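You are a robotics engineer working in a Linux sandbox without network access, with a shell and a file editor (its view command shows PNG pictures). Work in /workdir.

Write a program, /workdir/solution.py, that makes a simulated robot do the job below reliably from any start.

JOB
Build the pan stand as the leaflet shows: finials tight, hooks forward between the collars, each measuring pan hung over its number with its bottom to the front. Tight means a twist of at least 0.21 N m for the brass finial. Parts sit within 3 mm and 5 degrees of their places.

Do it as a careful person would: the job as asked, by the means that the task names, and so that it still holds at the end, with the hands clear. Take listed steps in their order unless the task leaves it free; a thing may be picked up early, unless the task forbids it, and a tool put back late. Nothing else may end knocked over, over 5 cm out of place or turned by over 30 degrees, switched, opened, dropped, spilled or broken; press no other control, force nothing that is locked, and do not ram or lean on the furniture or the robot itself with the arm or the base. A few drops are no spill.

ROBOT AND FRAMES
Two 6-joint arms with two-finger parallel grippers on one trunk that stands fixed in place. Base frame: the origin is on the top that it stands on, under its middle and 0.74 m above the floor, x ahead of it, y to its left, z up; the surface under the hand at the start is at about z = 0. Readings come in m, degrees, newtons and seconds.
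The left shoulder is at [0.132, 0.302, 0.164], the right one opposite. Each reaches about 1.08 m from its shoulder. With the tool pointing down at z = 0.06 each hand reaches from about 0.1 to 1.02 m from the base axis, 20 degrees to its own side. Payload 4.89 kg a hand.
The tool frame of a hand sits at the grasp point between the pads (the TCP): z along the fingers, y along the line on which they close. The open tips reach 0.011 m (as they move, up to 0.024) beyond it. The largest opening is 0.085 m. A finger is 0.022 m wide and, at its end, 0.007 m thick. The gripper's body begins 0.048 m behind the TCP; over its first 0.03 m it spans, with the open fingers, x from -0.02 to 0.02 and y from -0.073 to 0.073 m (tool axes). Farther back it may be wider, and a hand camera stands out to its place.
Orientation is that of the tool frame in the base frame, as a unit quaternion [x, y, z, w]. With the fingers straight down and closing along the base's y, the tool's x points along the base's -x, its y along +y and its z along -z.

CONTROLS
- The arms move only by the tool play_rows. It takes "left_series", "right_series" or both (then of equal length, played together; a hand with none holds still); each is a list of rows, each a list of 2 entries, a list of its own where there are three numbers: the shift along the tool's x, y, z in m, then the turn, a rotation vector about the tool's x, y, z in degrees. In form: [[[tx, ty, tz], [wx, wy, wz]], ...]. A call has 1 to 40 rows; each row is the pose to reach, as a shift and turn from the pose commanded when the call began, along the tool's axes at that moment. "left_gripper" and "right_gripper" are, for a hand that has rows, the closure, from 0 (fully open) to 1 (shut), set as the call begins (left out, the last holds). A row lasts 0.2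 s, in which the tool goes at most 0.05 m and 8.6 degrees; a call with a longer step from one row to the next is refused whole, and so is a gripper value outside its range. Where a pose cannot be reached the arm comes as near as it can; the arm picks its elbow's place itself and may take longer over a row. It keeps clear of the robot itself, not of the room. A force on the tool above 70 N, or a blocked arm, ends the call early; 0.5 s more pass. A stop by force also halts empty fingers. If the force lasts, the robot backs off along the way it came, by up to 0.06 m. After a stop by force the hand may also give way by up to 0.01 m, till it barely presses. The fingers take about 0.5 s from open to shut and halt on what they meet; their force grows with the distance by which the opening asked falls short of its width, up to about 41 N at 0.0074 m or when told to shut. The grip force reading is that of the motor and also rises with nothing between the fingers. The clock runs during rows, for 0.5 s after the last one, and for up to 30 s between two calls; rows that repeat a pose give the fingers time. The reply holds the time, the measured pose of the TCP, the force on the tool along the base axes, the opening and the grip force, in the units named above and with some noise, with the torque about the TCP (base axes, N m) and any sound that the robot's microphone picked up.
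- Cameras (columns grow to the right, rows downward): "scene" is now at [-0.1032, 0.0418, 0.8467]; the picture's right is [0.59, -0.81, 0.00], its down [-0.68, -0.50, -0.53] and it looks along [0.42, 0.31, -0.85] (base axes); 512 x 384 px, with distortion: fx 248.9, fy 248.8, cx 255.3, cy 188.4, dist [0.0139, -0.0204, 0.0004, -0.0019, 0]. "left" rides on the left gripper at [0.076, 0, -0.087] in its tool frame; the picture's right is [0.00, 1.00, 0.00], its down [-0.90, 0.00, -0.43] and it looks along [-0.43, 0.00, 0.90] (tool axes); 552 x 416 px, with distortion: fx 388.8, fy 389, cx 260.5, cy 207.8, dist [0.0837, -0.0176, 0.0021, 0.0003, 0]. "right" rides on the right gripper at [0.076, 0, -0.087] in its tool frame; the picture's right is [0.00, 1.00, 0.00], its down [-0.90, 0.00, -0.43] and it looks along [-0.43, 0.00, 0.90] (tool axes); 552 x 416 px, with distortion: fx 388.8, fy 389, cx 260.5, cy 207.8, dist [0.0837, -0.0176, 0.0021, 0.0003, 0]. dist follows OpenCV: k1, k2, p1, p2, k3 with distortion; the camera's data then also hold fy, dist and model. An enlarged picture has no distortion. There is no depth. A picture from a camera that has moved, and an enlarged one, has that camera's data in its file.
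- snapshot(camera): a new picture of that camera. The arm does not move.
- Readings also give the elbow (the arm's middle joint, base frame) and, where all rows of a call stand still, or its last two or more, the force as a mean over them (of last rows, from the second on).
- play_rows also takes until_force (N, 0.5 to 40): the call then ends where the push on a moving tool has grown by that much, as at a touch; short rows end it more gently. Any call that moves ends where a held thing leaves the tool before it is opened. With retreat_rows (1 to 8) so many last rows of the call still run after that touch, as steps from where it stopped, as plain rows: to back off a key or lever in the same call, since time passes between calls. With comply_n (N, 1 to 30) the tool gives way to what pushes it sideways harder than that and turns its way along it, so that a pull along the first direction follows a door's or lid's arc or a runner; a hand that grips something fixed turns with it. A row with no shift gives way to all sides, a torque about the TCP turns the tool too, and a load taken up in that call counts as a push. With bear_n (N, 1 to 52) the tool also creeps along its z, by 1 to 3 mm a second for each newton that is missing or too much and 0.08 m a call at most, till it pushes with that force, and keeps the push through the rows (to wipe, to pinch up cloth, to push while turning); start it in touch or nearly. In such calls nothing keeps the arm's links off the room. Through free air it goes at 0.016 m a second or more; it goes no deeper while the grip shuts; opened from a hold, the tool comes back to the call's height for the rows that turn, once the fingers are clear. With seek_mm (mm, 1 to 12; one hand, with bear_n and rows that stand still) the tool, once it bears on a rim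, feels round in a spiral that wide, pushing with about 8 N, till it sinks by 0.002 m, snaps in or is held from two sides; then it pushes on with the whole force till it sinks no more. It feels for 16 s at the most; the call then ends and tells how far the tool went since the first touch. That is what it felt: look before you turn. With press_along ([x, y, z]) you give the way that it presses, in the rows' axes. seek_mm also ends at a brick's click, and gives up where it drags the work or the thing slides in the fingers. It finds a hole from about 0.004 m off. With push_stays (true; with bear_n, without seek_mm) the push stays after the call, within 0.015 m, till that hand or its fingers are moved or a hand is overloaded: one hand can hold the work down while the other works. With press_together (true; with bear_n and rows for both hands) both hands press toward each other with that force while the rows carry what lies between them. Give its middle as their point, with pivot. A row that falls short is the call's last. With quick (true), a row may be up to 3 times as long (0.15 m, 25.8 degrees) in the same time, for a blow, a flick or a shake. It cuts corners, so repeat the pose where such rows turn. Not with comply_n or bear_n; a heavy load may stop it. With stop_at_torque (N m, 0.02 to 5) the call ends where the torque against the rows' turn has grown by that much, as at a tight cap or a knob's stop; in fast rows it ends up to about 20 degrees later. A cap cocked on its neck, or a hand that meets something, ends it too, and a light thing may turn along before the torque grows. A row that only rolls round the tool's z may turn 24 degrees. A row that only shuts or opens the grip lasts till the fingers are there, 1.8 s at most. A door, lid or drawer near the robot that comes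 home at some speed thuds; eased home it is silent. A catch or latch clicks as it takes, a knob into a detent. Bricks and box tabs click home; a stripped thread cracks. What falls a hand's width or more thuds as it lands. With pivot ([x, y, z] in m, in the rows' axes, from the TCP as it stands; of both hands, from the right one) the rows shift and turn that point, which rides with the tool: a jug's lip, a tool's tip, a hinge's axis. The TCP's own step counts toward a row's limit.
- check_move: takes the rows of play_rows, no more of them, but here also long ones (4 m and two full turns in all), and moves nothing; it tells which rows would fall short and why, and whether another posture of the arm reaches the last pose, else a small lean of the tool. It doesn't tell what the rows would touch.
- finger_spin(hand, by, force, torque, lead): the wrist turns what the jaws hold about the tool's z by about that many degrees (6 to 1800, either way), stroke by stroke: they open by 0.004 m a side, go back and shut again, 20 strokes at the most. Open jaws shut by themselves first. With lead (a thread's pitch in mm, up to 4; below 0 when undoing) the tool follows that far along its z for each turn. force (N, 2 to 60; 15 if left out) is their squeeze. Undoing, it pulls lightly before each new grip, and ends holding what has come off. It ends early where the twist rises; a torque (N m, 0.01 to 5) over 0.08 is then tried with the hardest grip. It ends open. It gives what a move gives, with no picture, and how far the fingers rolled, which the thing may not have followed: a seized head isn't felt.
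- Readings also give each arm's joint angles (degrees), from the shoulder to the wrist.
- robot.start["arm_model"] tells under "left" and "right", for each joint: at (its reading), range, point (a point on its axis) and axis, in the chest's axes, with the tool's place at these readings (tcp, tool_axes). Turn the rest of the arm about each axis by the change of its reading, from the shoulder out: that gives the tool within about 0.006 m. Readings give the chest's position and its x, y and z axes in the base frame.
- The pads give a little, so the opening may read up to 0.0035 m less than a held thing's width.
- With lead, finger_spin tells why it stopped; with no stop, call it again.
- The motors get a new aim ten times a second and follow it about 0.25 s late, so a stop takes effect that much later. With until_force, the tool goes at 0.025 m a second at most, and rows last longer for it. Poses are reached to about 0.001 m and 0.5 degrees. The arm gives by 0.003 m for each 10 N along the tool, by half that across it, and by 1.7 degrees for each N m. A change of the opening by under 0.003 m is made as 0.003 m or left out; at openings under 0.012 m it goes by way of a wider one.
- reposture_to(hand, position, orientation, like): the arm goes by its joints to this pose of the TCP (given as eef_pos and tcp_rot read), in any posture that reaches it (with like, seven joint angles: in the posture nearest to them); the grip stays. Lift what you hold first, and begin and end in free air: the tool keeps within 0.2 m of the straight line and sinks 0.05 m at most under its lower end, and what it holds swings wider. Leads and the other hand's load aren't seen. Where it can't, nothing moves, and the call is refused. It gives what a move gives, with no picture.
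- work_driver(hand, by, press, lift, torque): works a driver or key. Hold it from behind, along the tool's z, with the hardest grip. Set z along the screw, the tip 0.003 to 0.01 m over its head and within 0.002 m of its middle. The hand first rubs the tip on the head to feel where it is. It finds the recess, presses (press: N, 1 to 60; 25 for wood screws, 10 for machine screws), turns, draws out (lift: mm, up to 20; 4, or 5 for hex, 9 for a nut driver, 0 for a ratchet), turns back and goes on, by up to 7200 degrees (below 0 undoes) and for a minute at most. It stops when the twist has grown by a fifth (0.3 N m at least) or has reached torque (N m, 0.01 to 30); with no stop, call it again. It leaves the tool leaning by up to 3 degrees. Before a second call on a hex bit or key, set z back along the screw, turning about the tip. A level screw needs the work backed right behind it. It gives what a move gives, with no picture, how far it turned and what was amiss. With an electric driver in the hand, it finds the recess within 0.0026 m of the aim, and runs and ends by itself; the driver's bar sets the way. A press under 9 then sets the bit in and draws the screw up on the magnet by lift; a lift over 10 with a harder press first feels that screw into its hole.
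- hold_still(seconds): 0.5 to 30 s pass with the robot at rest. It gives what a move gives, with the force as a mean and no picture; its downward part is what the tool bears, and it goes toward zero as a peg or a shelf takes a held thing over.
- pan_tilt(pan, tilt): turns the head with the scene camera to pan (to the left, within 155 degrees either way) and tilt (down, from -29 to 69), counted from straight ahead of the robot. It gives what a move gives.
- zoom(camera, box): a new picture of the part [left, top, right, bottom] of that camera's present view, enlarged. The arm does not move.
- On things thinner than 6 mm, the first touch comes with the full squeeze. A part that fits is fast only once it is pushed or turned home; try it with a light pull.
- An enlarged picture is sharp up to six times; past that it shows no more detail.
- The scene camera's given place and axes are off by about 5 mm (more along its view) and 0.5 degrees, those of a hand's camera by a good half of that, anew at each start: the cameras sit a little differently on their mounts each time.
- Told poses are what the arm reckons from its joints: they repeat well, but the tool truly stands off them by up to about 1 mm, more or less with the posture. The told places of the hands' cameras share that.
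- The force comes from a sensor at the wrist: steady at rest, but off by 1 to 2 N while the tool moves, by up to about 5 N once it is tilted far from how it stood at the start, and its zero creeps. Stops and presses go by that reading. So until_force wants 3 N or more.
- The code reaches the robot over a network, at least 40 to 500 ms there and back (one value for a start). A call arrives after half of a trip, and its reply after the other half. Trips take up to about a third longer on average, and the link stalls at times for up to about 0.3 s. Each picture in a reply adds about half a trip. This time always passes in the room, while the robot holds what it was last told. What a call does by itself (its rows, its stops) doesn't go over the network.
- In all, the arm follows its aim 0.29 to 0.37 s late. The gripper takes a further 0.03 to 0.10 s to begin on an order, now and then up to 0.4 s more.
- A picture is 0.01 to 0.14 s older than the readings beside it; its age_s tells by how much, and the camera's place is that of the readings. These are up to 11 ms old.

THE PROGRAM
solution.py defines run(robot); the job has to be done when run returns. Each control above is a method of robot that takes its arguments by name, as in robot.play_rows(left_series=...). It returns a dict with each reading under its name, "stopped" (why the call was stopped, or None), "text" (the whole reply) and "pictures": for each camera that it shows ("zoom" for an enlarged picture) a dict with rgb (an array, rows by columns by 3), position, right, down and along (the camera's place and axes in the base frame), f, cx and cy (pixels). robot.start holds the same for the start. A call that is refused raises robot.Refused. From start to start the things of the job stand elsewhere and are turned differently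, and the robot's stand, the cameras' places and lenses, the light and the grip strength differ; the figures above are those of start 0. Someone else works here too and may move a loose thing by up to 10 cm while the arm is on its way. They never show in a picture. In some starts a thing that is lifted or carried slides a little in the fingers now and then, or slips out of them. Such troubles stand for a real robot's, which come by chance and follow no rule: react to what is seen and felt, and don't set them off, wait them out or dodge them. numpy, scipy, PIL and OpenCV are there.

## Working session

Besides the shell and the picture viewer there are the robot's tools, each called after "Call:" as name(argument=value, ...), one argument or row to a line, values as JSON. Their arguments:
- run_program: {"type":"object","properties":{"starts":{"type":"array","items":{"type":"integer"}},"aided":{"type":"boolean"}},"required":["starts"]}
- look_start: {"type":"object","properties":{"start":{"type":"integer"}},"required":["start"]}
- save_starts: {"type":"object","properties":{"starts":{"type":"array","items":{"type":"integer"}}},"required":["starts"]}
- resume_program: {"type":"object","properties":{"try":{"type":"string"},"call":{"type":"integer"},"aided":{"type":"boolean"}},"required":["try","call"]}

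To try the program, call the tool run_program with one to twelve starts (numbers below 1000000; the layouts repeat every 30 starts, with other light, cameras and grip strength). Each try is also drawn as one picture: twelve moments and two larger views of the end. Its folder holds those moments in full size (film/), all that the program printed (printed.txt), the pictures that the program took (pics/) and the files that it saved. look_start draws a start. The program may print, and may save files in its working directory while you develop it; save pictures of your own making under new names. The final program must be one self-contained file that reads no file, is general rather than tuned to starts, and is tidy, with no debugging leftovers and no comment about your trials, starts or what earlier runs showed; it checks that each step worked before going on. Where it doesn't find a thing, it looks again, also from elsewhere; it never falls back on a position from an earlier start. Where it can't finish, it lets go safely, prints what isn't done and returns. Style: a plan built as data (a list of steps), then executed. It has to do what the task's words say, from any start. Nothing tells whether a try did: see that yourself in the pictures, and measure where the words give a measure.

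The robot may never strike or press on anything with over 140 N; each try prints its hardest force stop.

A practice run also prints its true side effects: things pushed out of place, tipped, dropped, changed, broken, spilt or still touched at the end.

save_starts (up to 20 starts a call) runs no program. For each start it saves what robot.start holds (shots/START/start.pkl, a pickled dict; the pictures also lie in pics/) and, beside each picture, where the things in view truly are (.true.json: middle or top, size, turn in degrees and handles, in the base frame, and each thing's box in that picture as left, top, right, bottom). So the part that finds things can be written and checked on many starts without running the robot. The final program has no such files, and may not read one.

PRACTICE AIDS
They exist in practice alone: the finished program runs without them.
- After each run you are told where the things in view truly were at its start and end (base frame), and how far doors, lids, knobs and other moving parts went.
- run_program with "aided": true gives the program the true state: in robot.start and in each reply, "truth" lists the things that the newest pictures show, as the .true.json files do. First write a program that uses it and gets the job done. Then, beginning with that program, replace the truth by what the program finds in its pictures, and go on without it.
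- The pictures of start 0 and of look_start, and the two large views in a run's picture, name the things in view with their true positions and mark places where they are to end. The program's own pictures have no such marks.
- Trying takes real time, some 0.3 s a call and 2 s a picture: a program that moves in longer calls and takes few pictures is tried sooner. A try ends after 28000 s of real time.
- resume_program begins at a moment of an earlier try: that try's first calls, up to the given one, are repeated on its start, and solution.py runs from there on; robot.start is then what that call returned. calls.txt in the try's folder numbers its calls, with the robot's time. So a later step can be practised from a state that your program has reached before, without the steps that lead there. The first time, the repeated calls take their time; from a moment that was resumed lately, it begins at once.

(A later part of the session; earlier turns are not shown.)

```bash
cd /workdir; cat src/40*.py src/50*.py
```

```text
# ---------------------------------------------------------------- pictures

class View:
    """A picture, its camera's pose, and the solids that stand in the way.

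    With a twin, only those edges count that the twin has at the same pixels."""

    def __init__(self, picture, pose=None, screens=()):
        axes = Rotation.from_matrix(np.array([picture[k] for k in ('right', 'down', 'along')]).T).as_matrix()
        self.pose, self.screens = pose or Pose(picture['position'], axes), list(screens)
        self.f = np.array([picture['f'], picture.get('fy', picture['f'])])
        self.centre = np.array([picture['cx'], picture['cy']])
        self.dist = np.array(picture.get('dist', np.zeros(5)), float)
        self.rgb, self.twin = np.asarray(picture['rgb']), None
        self.size = np.array(self.rgb.shape[1::-1])
        smooth = cv2.GaussianBlur(self.rgb.astype(np.float32), (0, 0), 0.7)
        self.slopes = [cv2.Scharr(smooth, -1, *d, scale=1 / 32) for d in ((1, 0), (0, 1))]
        self.grain = max(float(np.median(np.linalg.norm(self.slopes[0], axis=2))), 0.7)

    def project(self, points, pose=None):
        """Pixels of points; those far outside the picture all land off it."""
        seen = (pose or self.pose).inv() @ points
        xy = seen[..., :2] / np.maximum(seen[..., 2:], 1e-4)
        x, y = np.moveaxis(np.clip(xy, -1.1, 1.1), -1, 0)
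        (k1, k2, p1, p2, k3), r2 = self.dist, x * x + y * y
        gain = 1 + r2 * (k1 + r2 * (k2 + r2 * k3))
        bent = np.stack([x * gain + 2 * p1 * x * y + p2 * (r2 + 2 * x * x),
                         y * gain + 2 * p2 * x * y + p1 * (r2 + 2 * y * y)], -1)
        return bent * self.f + self.centre

    def inside(self, pixels, margin=3):
        return np.all((pixels >= margin) & (pixels <= self.size - 1 - margin), axis=-1)

    def sample(self, image, pixels):
        return cv2.remap(image, pixels.astype(np.float32), None, cv2.INTER_LINEAR, borderMode=cv2.BORDER_REPLICATE)

    def edges(self, shape, pose):
        """The rows of the shape's outline that are in view, their pixels, the normals there,
        and by how many pixels an edge may lie off them and still count as met."""
        eye = pose.inv() @ self.pose.p
        far = max(min(solid.distance(eye) for solid in shape), 0.05)
        rows = outline(shape, eye, 4 * far / self.f[0])
        points = pose @ rows[:, :3]
        pixels = self.project(points)
        along = self.project(points + 1e-4 * rows[:, 3:6] @ pose.R.T) - pixels
        length, scale = np.linalg.norm(along, axis=1), self.f[0] / np.linalg.norm(points - self.pose.p, axis=1)
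        keep = self.inside(pixels) & (length > 5e-6 * scale)
        for screen in self.screens:
            keep &= ~screen.hides(points, self.pose.p)
        normals = along[keep, ::-1] * [1, -1] / length[keep, None]
        return rows[keep], pixels[keep], normals, np.maximum(0.00025 * scale[keep], 1)

    def steps(self, pixels, normals, reach):
        """Offsets along the normals at which the picture has a like edge, and how clear each is (0 to 1)."""
        offsets = np.arange(-np.ceil(reach) - 1, np.ceil(reach) + 1.5)
        at = pixels[:, None] + offsets[:, None] * normals[:, None]
        gx, gy = (self.sample(slope, at) for slope in self.slopes)
        nx, ny = normals[:, 0, None, None], normals[:, 1, None, None]
        across, along = np.linalg.norm(gx * nx + gy * ny, axis=2), np.linalg.norm(gx * ny - gy * nx, axis=2)
        a, b, c = across[:, :-2], across[:, 1:-1], across[:, 2:]
        peak = (b > a) & (b >= c) & self.inside(at[:, 1:-1], 1)
        strength = np.maximum(b - 1.5 * along[:, 1:-1] - self.grain, 0) * peak
        clear = (strength / (strength + 4 * self.grain)).astype(np.float32)
        if self.twin:
            clear = np.minimum(clear, cv2.dilate(self.twin.steps(pixels, normals, reach)[1], np.ones((1, 3))))
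        return offsets[1:-1] + peak * (a - c) / np.minimum(2 * (a + c - 2 * b), -1e-6), clear


def agreement(view, shape, pose):
    """For each visible point of a shape's outline, the number of its solid and how well (0 to 1) an edge meets it."""
    rows, pixels, normals, leeway = view.edges(shape, pose)
    if not len(rows):
        return np.zeros((0, 2))
    offsets, clear = view.steps(pixels, normals, 3 * leeway.max())
    return np.c_[rows[:, 6], (clear * np.exp(-0.25 * (offsets / leeway[:, None]) ** 2)).max(1)]


def support(views, shape, pose):
    """How well (0 to 1) the pictures bear out a shape at a pose; a piece that is amiss counts heavily."""
    piece, met = np.vstack([agreement(view, shape, pose) for view in views]).T
    if len(piece) < 15:
        return 0.0
    count = np.bincount(piece.astype(int))
    share = np.bincount(piece.astype(int), met) / np.maximum(count, 1)
    return float(np.exp(np.average(np.log(share + 0.02), weights=np.sqrt(count))))


def settle(starts, slope, offsets, clear, blurs):
    """Draws several states onto the nearest edges and returns the one that meets most.

    slope says how each outline point moves with the state, offsets and clear what edges lie across it."""
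    states, slope, offsets, clear = (np.array(a, np.float32) for a in (starts, slope, offsets, clear))
    products = (slope[:, :, None] * slope[:, None]).reshape(len(slope), -1)
    for k, blur in enumerate(blurs):
        miss = offsets - (states @ slope.T)[..., None]
        weight = clear ** 2 * np.exp(-0.5 * np.minimum((miss / blur) ** 2, 60))
        best = weight.argmax(2)[..., None]
        miss, weight = (np.take_along_axis(a, best, 2)[..., 0] for a in (miss, weight))
        merit = np.sqrt(weight).sum(1) - 0.002 * len(slope) * (states ** 2).sum(1)
        keep = np.argsort(-merit)[:max(len(states) * 2 // 3, 1) if k else None]
        states, miss, weight = states[keep], miss[keep], weight[keep]
        trust = weight / (blur ** 2 + 4 * miss ** 2)
        normal = (trust @ products).reshape(-1, *states.shape[1:] * 2) + np.eye(states.shape[1], dtype=np.float32)
        states = states + np.linalg.solve(normal, ((trust * miss) @ slope - states)[..., None])[..., 0]
    return states[0]


def fit(views, shape, guess, slack, mount_slack=None, spreads=(1, 0.3, 0, 0), frame=None):
    """The pose near a guess at which a shape's edges lie on those in the pictures.

    slack says how far it may be off (mm, degrees) along and about the base's axes, or those of a frame.
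    With mount_slack the cameras' poses get one shared correction too, which is left in the views."""
    pose = frame or Pose(guess.p)
    local = pose.inv() @ guess
    shape = [solid.placed(local) for solid in shape]
    slack = np.r_[slack, np.zeros(6) if mount_slack is None else mount_slack]
    ways, cameras = np.diag(slack)[slack > 0], [view.pose for view in views]
    state, dice = np.zeros(len(ways)), np.random.default_rng(0)
    for spread in spreads:
        found = []
        for view, camera in zip(views, cameras):
            now = state @ ways
            rows, pixels, normals, leeway = view.edges(shape, pose.nudged(now[:6]))
            if spread:
                rows, pixels, normals, leeway = (a[::1 + len(a) * len(views) // 600] for a in (rows, pixels, normals, leeway))
            if not len(rows):
                continue
            moved = [view.project(pose.nudged(s[:6]) @ rows[:, :3], camera.nudged(s[6:])) for s in now + 0.001 * ways]
            slope = ((moved - pixels) * normals).sum(2).T / 0.001
            reach = np.minimum(4 * leeway + 2 * spread * np.linalg.norm(slope, axis=1), 110)
            offsets, clear = view.steps(pixels, normals, reach.max())
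            clearest = np.argsort(-clear * (np.abs(offsets) < reach[:, None]), axis=1)[:, :8]
            offsets, clear = (np.take_along_axis(a, clearest, 1) for a in (offsets, clear))
            found.append((slope / leeway[:, None], (offsets + (slope @ state)[:, None]) / leeway[:, None], clear))
        if not found:
            break
        starts = state + spread * dice.normal(size=(1 + int(160 * spread), len(ways)))
        starts[0] = state
        state = settle(starts, *(np.vstack(a) for a in zip(*found)),
                       (6, 4, 3, 2, 1.5, 1.2, 1, 1) if spread else (1.5, 1.2, 1, 1, 1))
        for view, camera in zip(views, cameras):
            view.pose = camera.nudged((state @ ways)[6:])
    return pose.nudged((state @ ways)[:6]) @ local


def finger_screens(tool, opening):
    """What the fingers hide from the hand's camera."""
    y, tip = opening * 500, finger_tip(opening) * 1000
    solids = [block([-12, s * (y - 1), tip + 1], [12, s * (y + 9), tip - 45]) for s in (-1, 1)]
    solids += [block([-15, s * (y + 2), tip - 12], [15, s * (y + 15), tip - 70]) for s in (-1, 1)]
    solids += [block([-20, s * (y + 4), tip - 32], [20, s * (y + 35), tip - 70]) for s in (-1, 1)]
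    return [solid.placed(tool) for solid in solids]


TURNS = 12


def edge_maps(views, xs, ys, z):
    """For each of TURNS directions, how clearly the pictures show such an edge near each cell of a level."""
    fine = [np.linspace(a[0], a[-1], 2 * len(a) - 1) for a in (xs, ys)]
    grid = np.stack([*np.meshgrid(*fine, indexing='ij'), np.full([len(a) for a in fine], z)], -1)
    maps = np.zeros((TURNS, len(xs), len(ys)), np.float32)
    for view in views:
        pixels = view.project(grid)
        seen = view.inside(pixels)
        if not seen.any():
            continue
        level = cv2.GaussianBlur(view.sample(view.rgb, pixels).astype(np.float32), (0, 0), 0.8)
        gy, gx = (cv2.Scharr(level, -1, *d, scale=1 / 32) for d in ((1, 0), (0, 1)))
        c, s = (gx * gx - gy * gy).sum(2), 2 * (gx * gy).sum(2)
        size = np.hypot(c, s) + 1e-6
        strength = np.maximum(np.sqrt(size) - view.grain, 0) * seen
        clear = strength / (strength + 5 * view.grain)
        for k in range(TURNS):
            cos, sin = float(np.cos(2 * np.pi * k / TURNS)), float(np.sin(2 * np.pi * k / TURNS))
            like = clear * np.maximum(-(c * cos + s * sin) / size, 0) ** 4
            maps[k] = np.maximum(maps[k], cv2.dilate(like, np.ones((3, 3)))[::2, ::2])
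    return maps - 0.7 * cv2.blur(maps.mean(0), (5, 5))


def scan(views, shape, centre, reach, yaws, cell, count=4):
    """The likeliest level poses of a shape, seen from above, within reach (along x, y) of a centre."""
    rows = outline(shape, 50 * Z, 1.5 * cell)
    rows = rows[np.abs(rows[:, 5]) < 0.8]
    levels = np.round(rows[:, 2] / (3 * cell))
    pad = int(np.hypot(*rows[:, :2].T).max() / cell) + 2
    nx, ny = (int(r / cell) for r in np.broadcast_to(reach, 2))
    xs, ys = (c + cell * np.arange(-n - pad, n + pad + 1) for c, n in zip(centre, (nx, ny)))
    scores = np.zeros((len(yaws), 2 * nx + 1, 2 * ny + 1), np.float32)
    for level in np.unique(levels):
        part = rows[levels == level]
        maps = edge_maps(views, xs, ys, centre[2] + part[:, 2].mean())
        for score, yaw in zip(scores, yaws):
            cells = np.round(part[:, :3] @ turn(Z, yaw).T / cell).astype(int) + pad
            kinds = np.round((np.degrees(np.arctan2(part[:, 4], part[:, 3])) + yaw) / 180 * TURNS).astype(int) % TURNS
            for (i, j, _), k in zip(cells, kinds):
                score += maps[k, i:i + 2 * nx + 1, j:j + 2 * ny + 1]
    found = []
    for _ in range(count):
        k, i, j = np.unravel_index(scores.argmax(), scores.shape)
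        found.append(flat([xs[i + pad], ys[j + pad], centre[2]], yaws[k]))
        scores[np.abs(wrap(np.array(yaws) - yaws[k])) < 20, max(i - 4, 0):i + 5, max(j - 4, 0):j + 5] = -np.inf
    return found


# ---------------------------------------------------------------- the parts (shapes in mm, places in m)

def square(x, y, half, low, high):
    return block([x - half, y - half, low], [x + half, y + half, high])


def circle(centre, radius, axis=Z):
    return rod(centre, centre, radius, axis)


def mat(a, b):
    return [block([-a, -b, 12], [a, b, 12]), block([-a - 3, -b - 3, 0], [a + 3, b + 3, 11.9], drawn=False)]


def pan(radius, depth):
    """Origin in the middle of the bottom's outside, z out of it, x along the handle."""
    ring, face = radius + 52.3, 2.5 - depth
    return [circle([0, 0, 0], radius - 0.7), rod([0, 0, -depth], [0, 0, -1], radius - 0.5, drawn=False),
            block([radius - 2, -5.5, -depth + 0.1], [ring - 8, 5.5, face - 0.1]),
            rod([ring, 0, -depth], [ring, 0, face], 10.8), circle([ring, 0, face], 6.5)]


SOCKETS = (-160, 160)
FLOOR = 0.0213
SEATS = (-108, -36, 36, 108)
WIRE = np.array([[10.5, 0, -14.7], [10.5, 0, -42], [21.1, 0, -49.8], [36.1, 0, -37.6]])
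PANS = {'25 ml pan': (19.7, 24), '40 ml pan': (22.6, 28.5), '60 ml pan': (25.8, 32.7), '80 ml pan': (28.5, 34.6)}

FOOT_MARKS = [block([34, -145, 22.2], [54.2, 145, 22.2])] + \
             [s for y in SOCKETS for s in (square(0, y, 14.1, 22, 47), square(0, y, 9.6, 47, 47))]
FOOT = [block([-59.7, -184.5, 0], [59.7, 184.5, 21.5])] + FOOT_MARKS
POST = [square(0, 0, 8, 0, 200), rod([0, 0, 199], [0, 0, 220.4], 3.95), circle([0, 0, 222], 3)]
BAR = [block([-6.85, -171.8, -6.85], [6.85, 171.8, 6.85])] + \
      [block([-8.75, y + d - 1.7, -8.75], [8.75, y + d + 1.7, 8.75]) for y in SEATS for d in (-10.5, 10.5)]
HOLES = [circle([0, y, z], 4.9) for y in SOCKETS for z in (-7, 7)] + [block([-7, -172, -7], [7, 172, 7], drawn=False)]
FINIAL = [rod([0, 0, 0], [0, 0, 12], 13.8, drawn=False), circle([0, 0, 14.8], 13.05), ball([0, 0, 24], 7.75),
          rod([0, 0, 14], [0, 0, 19], 5.6, drawn=False)]
HOOK = [block([-9.4, -6.8, -2.2], [9.4, 6.8, 0]), block([7.3, -6.7, -23], [9.3, 6.7, -0.5]),
        block([-9.3, -6.7, -15.5], [-7.3, 6.7, -0.5])] + [rod(a, b, 2) for a, b in zip(WIRE, WIRE[1:])]
HOOK_BOARD = mat(135, 115) + [block([-7, -108, 59], [7, 108, 73])] + [square(-100, y, 14, 12, 36) for y in (-50, 50)]
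PAN_BOARD = mat(165, 110)
RAIL_BOARD = mat(30, 185) + [block([-25, y - 5, 12], [25, y + 5, 18]) for y in (-72, 72)]


class Part:
    """A thing on the table: its shape, how it is told from others, how it can lie, and where it is."""

    def __init__(self, name, shape, telling=None, enough=0.4, levels=(0,), yaws=range(-40, 41, 2), cell=0.004,
                 slack=(8, 8, 1, 0.3, 0.3, 3)):
        self.name, self.shape, self.telling, self.enough = name, shape, telling, enough
        self.levels, self.yaws, self.cell, self.slack = levels, list(yaws), cell, slack
        self.top = max(solid.pose.p[2] + solid.half[2] for solid in shape)
        self.base = self.local = None
        self.lost = False

    @property
    def pose(self):
        return self.base.pose @ self.local if self.base else self.local

    @pose.setter
    def pose(self, pose):
        self.local = self.base.pose.inv() @ pose if self.base else pose

    def rest(self, base, local):
        """Lets the part ride on another one (or on none) at a pose in that one's frame."""
        self.base, self.local = base, local

    def solids(self, pose=None):
        return [solid.placed(pose or self.pose) for solid in self.shape if solid.half.min() > 0]

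    def score(self, views, pose):
        whole = support(views, self.shape, pose)
        return whole if self.telling is None else min(whole, support(views, self.telling, pose))


def kit():
    """All the things of the job, by name."""
    parts = [Part('foot', FOOT, slack=(8, 8, 0, 0, 0, 3)), Part('hook board', HOOK_BOARD, enough=0.35), Part('pan board', PAN_BOARD, enough=0.6),
             Part('rail board', RAIL_BOARD),
             Part('rail', BAR, enough=0.3, levels=(0.009, 0.027), yaws=np.arange(-90, 90, 1.5), cell=0.002,
                  slack=(8, 8, 8, 3, 3, 3))]
    parts += [Part('post %d' % k, POST, enough=0.35, levels=(0.012,), yaws=range(-45, 45, 6), cell=0.001,
                   slack=(2, 2, 0, 1.5, 1.5, 3)) for k in (1, 2)]
    parts += [Part('finial %d' % k, FINIAL, enough=0.45, levels=(0.012, 0), yaws=[0], cell=0.002,
                   slack=(5, 5, 0, 0, 0, 0)) for k in (1, 2)]
    parts += [Part('hook %d' % k, HOOK, enough=0.25, levels=(0.075,), yaws=range(-20, 21, 4), cell=0.001,
                   slack=(2, 4, 0, 0.3, 1, 2)) for k in (1, 2, 3, 4)]
    parts += [Part(name, pan(*size), pan(*size)[:1], 0.6, (size[1] / 1000 + 0.012, size[1] / 1000), range(0, 360, 4),
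                   0.002, (5, 5, 0, 0, 0, 4)) for name, size in PANS.items()]
    return {part.name: part for part in parts}
```

```bash
cd /workdir; cat src/60*.py src/70*.py
```

```text
# ---------------------------------------------------------------- knowing where things are

def camera_over(point, distance, lean=0.0, side=0.0, roll=0.0):
    """The tool pose whose camera looks at a point from above, leaning toward a side (degrees from +x)."""
    camera = Pose(point + distance * Z, turn(Z, roll) @ np.array([Y, X, -Z]).T)
    return camera.turned(turn(Z, side) @ Y, lean, point) @ CAMERA.inv()


class Bench:
    """The hand, its camera, and all that is known about the things on the table."""

    def __init__(self, robot):
        self.robot, self.parts = robot, kit()
        self.foot, self.rail = self.parts['foot'], self.parts['rail']
        self.fixtures = [block([-900, -2000, -900], [900, 2000, 0]), block([-160, -40, 0], [0, 40, 900]),
                         block([-900, 0, 720], [100, 2000, 800]), block([200, -900, 0], [900, -240, 900])]
        self.wall = self.held = self.grip = None
        self.overviews = []
        self.hand = Hand(robot, self.obstacles)
        self.lens = View(robot.start['pictures']['left'])
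        self.mount = self.hand.pose.inv() @ self.lens.pose

    def obstacles(self, but=()):
        placed = [part for part in self.parts.values() if part.pose is not None and part not in (self.held, *but)]
        return self.fixtures + [solid for part in placed for solid in part.solids()]

    def room(self, tool, opening, but=()):
        """The room round the arm at a pose. The fingers may come closer than the rest."""
        q = self.hand.kin.solve(tool)
        if q is None:
            return -1.0
        obstacles, fingers = self.obstacles(but), finger_balls(opening)
        centres = tool @ fingers[:, :3]
        gap = min((solid.distance(centres) - fingers[:, 3]).min() for solid in obstacles)
        return float(min(self.hand.kin.clearance(q, obstacles)[0], 0.008 + 4 * gap))

    def look(self, at=None):
        """A picture from the hand's camera, enlarged round some points if they are given."""
        tool = self.hand.pose
        if at is None:
            picture = self.robot.snapshot(camera='left')['pictures']['left']
        else:
            pixels = self.lens.project(at, tool @ self.mount)
            low, high = pixels.min(0), pixels.max(0)
            half = self.lens.size / 2 * np.clip(((high - low + 24) / self.lens.size).max(), 0.25, 0.98)
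            middle = np.clip((low + high) / 2, half, self.lens.size - half)
            picture = self.robot.zoom(camera='left', box=np.r_[middle - half, middle + half].round().tolist())['pictures']['zoom']
        view = View(picture, tool @ self.mount, finger_screens(tool, self.hand.opening))
        view.tool = tool
        return view

    def look_from(self, tools):
        """A picture from the first of some tool poses that the arm can get to, or None."""
        for tool in tools:
            if self.room(tool, self.hand.opening) > ROOM and self.hand.route(tool):
                self.hand.go(tool)
                return self.look()
        return None

    def look_at(self, point, distance, roll=0.0):
        """A picture of a place, from as nearly above as the arm can get, or None."""
        leans = [(0, 0)] + list(itertools.product((15, 28, 42), (0, -45, -90, 45, 90, 180)))
        return self.look_from(camera_over(np.array(point, float), distance, *lean, roll) for lean in leans)

    def refit(self, part, views, slack=None):
        """Brings a part's pose up to date if the pictures show it about there."""
        pose = fit(views, part.shape, part.pose, slack or part.slack)
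        if part.score(views, pose) < part.enough:
            return False
        part.pose = pose
        return True

    def floor(self, point):
        """The height of the board or the table under a point."""
        boards = [part for name, part in self.parts.items() if 'board' in name and part.pose is not None]
        return 0.012 * any(board.solids()[0].distance(np.array([*point[:2], 0.006])) < 0 for board in boards)

    def spot(self, part, views, centre, reach):
        """Searches pictures for a part within reach of a place."""
        twins = [other.pose.p for other in self.parts.values()
                 if other.shape is part.shape and other is not part and other.pose is not None]
        guesses = [guess for z in part.levels
                   for guess in scan(views, part.shape, [*centre[:2], z], reach, part.yaws, part.cell)]
        poses = [fit(views, part.shape, guess, part.slack, spreads=(0.4, 0, 0)) for guess in guesses]
        poses = [pose for pose in poses if all(np.linalg.norm(pose.p - twin) > 0.012 for twin in twins)]
        scores = [part.score(views, pose) for pose in poses]
        if not poses or max(scores) < part.enough:
            return False
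        afloat = [len(part.levels) > 1 and abs(pose.p[2] - min(part.levels) - self.floor(pose.p)) > 0.008 for pose in poses]
        part.pose = poses[int(np.argmax(scores - 0.1 * np.array(afloat)))]
        return True

    def search(self, part, centre=None, reach=0.15):
        """Looks for a part round a place (its last one if none is given), from one side after another."""
        centre = np.array([*(part.pose.p if centre is None else centre)[:2], part.levels[0] + part.top])
        distance = 0.42 - centre[2] if part.cell > 0.001 else 0.2
        for offset in ((0.04, 0, 0), (0.12, 0, 0), (0.02, 0.11, 0), (0.02, -0.11, 0), (-0.06, 0, 0)):
            view = self.look_at(centre + np.array(offset) * distance / 0.4, distance)
            if view and self.spot(part, [view], centre, reach):
                return view
        raise Trouble('the %s is not to be seen' % part.name)

    def park_right_arm(self):
        start = self.robot.start
        here = Pose(start['right_eef_pos'], Rotation.from_quat(start['right_tcp_rot']).as_matrix())
        way = ([0.45, -0.36, 0.33] - here.p) @ here.R
        reply = self.robot.play_rows(right_series=[[(way * s).tolist(), [0, 0, 0]] for s in eased(24)])
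        if reply['right_eef_pos'][1] > -0.33:
            raise Trouble('the right arm is still in the way')

    def find_wall(self):
        """The wall behind the robot meets the table in a dark line."""
        xs, ys = np.arange(-0.42, -0.16, 0.002), np.arange(-0.55, -0.1, 0.005)
        grid = np.stack([*np.meshgrid(xs, ys, indexing='ij'), np.zeros((len(xs), len(ys)))], -1)
        for pan in (-110, -125, -95):
            self.robot.pan_tilt(pan=pan, tilt=69)
            view = View(self.robot.snapshot(camera='scene')['pictures']['scene'])
            shade = np.median(view.sample(view.rgb, view.project(grid)).mean(2), axis=1)
            dip = 1 - shade[7:-7] / np.minimum(shade[:-14], shade[14:])
            if dip.max() > 0.1:
                self.wall = xs[7 + dip.argmax()] + 0.004
                self.fixtures.append(block([-900, -2000, 0], [self.wall * 1000, 2000, 2000]))
                self.robot.pan_tilt(pan=32, tilt=52)
                return
        raise Trouble('the wall behind the arm is not to be seen')

    def survey(self):
        """Finds the boards and the foot, and on the boards the parts."""
        parts, x = self.parts, self.wall + 0.63
        views = [view for view in (self.look_at([x, y, 0], 0.42) for y in (0.4, 0.14)) if view]
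        self.find(parts['hook board'], views, [x, 0.12], 0.2)
        board = parts['hook board']
        for k, y in enumerate((0.05, -0.05), 1):
            parts['post %d' % k].rest(board, Pose([-0.1, y, 0.012]))
        for k, y in enumerate((-0.072, -0.024, 0.024, 0.072), 1):
            parts['hook %d' % k].rest(board, Pose([0, y, 0.075]))
        for k, y in enumerate((-0.05, 0.05), 1):
            self.find(parts['finial %d' % k], views, board.pose @ [0.095, y, 0], 0.05)
        views += [view for view in (self.look_at(p, 0.42) for p in ([x + 0.1, 0.5, 0], [x, 0.8, 0])) if view]
        self.find(self.foot, views, [x - 0.08, 0.47], (0.16, 0.22))
        self.find(self.rail, views, [x + 0.08, 0.5], (0.15, 0.22))
        self.find(parts['rail board'], views, [x + 0.08, self.foot.pose.p[1]], (0.1, 0.12))
        self.find(parts['pan board'], views, [x, 0.82], 0.2)
        board = parts['pan board'].pose
        edge = [board.p[0] - 0.205, 0.54, 0]
        self.fixtures += [block([-120, 0, 0], [0, 1000, 300]).placed(Pose(edge, turn(Y, -25))),
                          block([-600, 0, 0], [-125, 1000, 272]).placed(Pose(edge))]
        for name in PANS:
            self.find(parts[name], views, board.p, (0.22, 0.18))
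        self.overviews = views

    def find(self, part, views, centre, reach):
        if not self.spot(part, views, centre, reach):
            self.search(part, centre, np.add(reach, 0.08))

    def calibrate(self):
        """Learns how the camera really sits on the hand, from pictures of a socket with the hand rolled."""
        for y in (-0.16, 0.16, -0.16):
            place = self.foot.pose @ [0.05, 0.62 * y, 0]
            place[0] = max(place[0], self.wall + 0.6)
            stances = [(0.25, -10), (0.25, 110), (0.15, 140), (0.15, 30), (0.15, -80), (0.25, -130)]
            views = [self.look_from(Pose(place + (z + up) * Z + out * X, down(yaw)) for up in (0, 0.05) for out in (0, 0.05))
                     for z, yaw in stances]
            views = [view for view in views if view]
            if len(views) < 4:
                continue
            every, pose = views + self.overviews, self.foot.pose
            pose = fit(every, FOOT, pose.levelled(), [5, 5, 0, 0, 0, 1], [3, 3, 6, 0.4, 0.4, 0.4], (1, 0.5, 0.2))
            pose = fit(every, FOOT_MARKS, pose, [3, 3, 0, 0, 0, 1], [3, 3, 3, 0.4, 0.4, 0.4], (0.1, 0, 0))
            if min(support([view], FOOT_MARKS, pose) for view in views) > 0.4:
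                self.mount, self.foot.pose = views[0].tool.inv() @ views[0].pose, pose
                for name, part in self.parts.items():
                    if 'board' in name:
                        part.pose = part.pose.levelled()
                        self.refit(part, self.overviews, self.foot.slack)
                    elif part.base is None and part is not self.foot:
                        self.refit(part, self.overviews)
                return
            self.overviews = [self.search(self.foot)]
        raise Trouble('the pictures of the foot do not agree')


# ---------------------------------------------------------------- taking and carrying

HOVER = 0.06


def backed(tool, by):
    return tool @ Pose(-by * Z)


class Handler(Bench):
    """Takes parts up, carries them and lets them go."""

    def choose(self, part, grips, goals=(), but=()):
        """Of some grips (the tool's pose in a part's frame, the opening), the first with ample room
        to take the part and to bring it to its goals."""
        rooms = []
        for grip, opening in grips:
            tool = part.pose @ grip
            room = min(self.room(tool, opening, [part]), self.room(backed(tool, HOVER), opening), 0.016)
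            if room > 0:
                room = min([room] + [self.room(goal @ grip, opening, [part, *but]) for goal in goals])
            if room == 0.016 and self.hand.route(backed(tool, HOVER), opening):
                return grip, opening
            rooms.append(room * (room < 0.016))
        for k in np.argsort(-np.array(rooms), kind='stable')[:6]:
            grip, opening = grips[k]
            if rooms[k] > 0.008 and self.hand.route(backed(part.pose @ grip, HOVER), opening):
                return grip, opening
        return None

    def reach(self, part, grips, goals=(), but=()):
        """Brings the open fingers round a part, looking on the way whether it is still there."""
        hand = self.hand
        for _ in range(5):
            choice = self.choose(part, grips(), goals, but)
            if choice is None:
                raise Trouble('no room to take the %s' % part.name)
            grip, opening = choice
            hand.go(backed(part.pose @ grip, HOVER), opening=opening)
            before, views = part.pose, [self.look()]
            if not self.refit(part, views):
                if not self.spot(part, views, part.pose.p, 0.02):
                    self.search(part)
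                continue
            if part.pose.gap(before)[0] > 0.008:
                continue
            hand.line(backed(part.pose @ grip, 0.03))
            views.append(self.look())
            if self.refit(part, views[1:]) and self.refit(part, views):
                tool = part.pose @ grip
                hand.line(backed(tool, 0.025), 0.05)
                hand.line(tool, 0.03, until_force=6)
                if hand.pose.gap(tool)[0] < 0.003:
                    return choice
            hand.line(backed(hand.aim, HOVER))
        raise Trouble('the fingers did not get round the %s' % part.name)

    def take(self, part, grips, width, goals=(), but=(), lift=0.05):
        """Takes a part and lifts it; afterwards self.grip is its pose in the hand."""
        hand = self.hand
        if self.held is part:
            return
        for _ in range(3):
            grip, opening = self.reach(part, grips, goals, but)
            if -0.0035 < hand.grip(0) - width < 0.002:
                self.hold(part, grip.inv())
                hand.line(hand.aim.shifted(lift * Z), 0.04)
                return
            hand.grip(opening)
            hand.line(backed(hand.aim, HOVER))
        raise Trouble('the %s would not be gripped' % part.name)

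    def shift(self, part, grips, width, places):
        """Sets a part down at the first of some places that one of the grips allows."""
        for place in places:
            if self.choose(part, grips(), [place]):
                self.take(part, grips, width, [place])
                self.hand.go(place.shifted(0.02 * Z) @ self.grip.inv())
                self.lower(place, 4)
                self.let_go(width + 0.016)
                part.pose = place
                return
        raise Trouble('there is no place to set the %s down' % part.name)

    def hold(self, part, grip):
        self.held, self.grip = part, grip
        part.rest(None, part.pose)
        self.hand.load = np.vstack([solid.bulk() for solid in part.solids(grip)])

    def forget(self):
        """Notes that the held part has fallen somewhere under the hand."""
        part, hand = self.held, self.hand
        part.pose, part.lost = flat((hand.pose @ self.grip).p * [1, 1, 0]), True
        self.held = self.grip = hand.load = None
        hand.grip(FULL_OPENING)

    def put(self, pose, speed=0.03, **options):
        """Moves the held part straight to a pose."""
        return self.hand.line(pose @ self.grip.inv(), speed, **options)

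    def lower(self, pose, force=8):
        """Lowers the held part till it bears on something, and returns how far above a pose that is."""
        self.put(pose.shifted(-(0.003 + 0.0003 * force) * Z), 0.02, until_force=force)
        return (self.hand.pose @ self.grip).p[2] - pose.p[2]

    def let_go(self, opening, back=HOVER):
        hand = self.hand
        if self.held:
            self.held.pose = hand.pose @ self.grip
        self.held = self.grip = hand.load = None
        hand.grip(opening)
        hand.line(backed(hand.aim, back), 0.06)

    def inspect(self, stops, depth, swing, detail=None, spin=0.3):
        """Measures how the held part sits in the fingers and returns the pictures. It may have slid between
        the pads, by depth (mm) along the line of sight, and turned about them by swing (degrees).

        They are taken with the part at two poses, so that its edges can be told from the background's."""
        hand, part, seen = self.hand, self.held, []
        for move, stop in zip((hand.go, hand.line), stops):
            move(stop @ self.grip.inv(), 0.12)
            seen.append([self.look()] + ([] if detail is None else [self.look(hand.pose @ self.grip @ detail)]))
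        views = seen[1]
        for view, twin in zip(views, seen[0]):
            view.twin = twin
        sight = hand.pose @ Pose(0.018 * Z, turn(Y, -36))
        pose = fit(views, part.shape, hand.pose @ self.grip, (3, 0.4, depth, spin, swing, spin), frame=sight)
        if part.score(views, pose) < min(part.enough, 0.3):
            raise Trouble('the %s is not in the fingers as it should be' % part.name)
        self.hold(part, hand.pose.inv() @ pose)
        views = seen[0] + seen[1]
        for view in views:
            view.twin, view.screens = None, view.screens + part.solids(view.tool @ self.grip)
        return views
```

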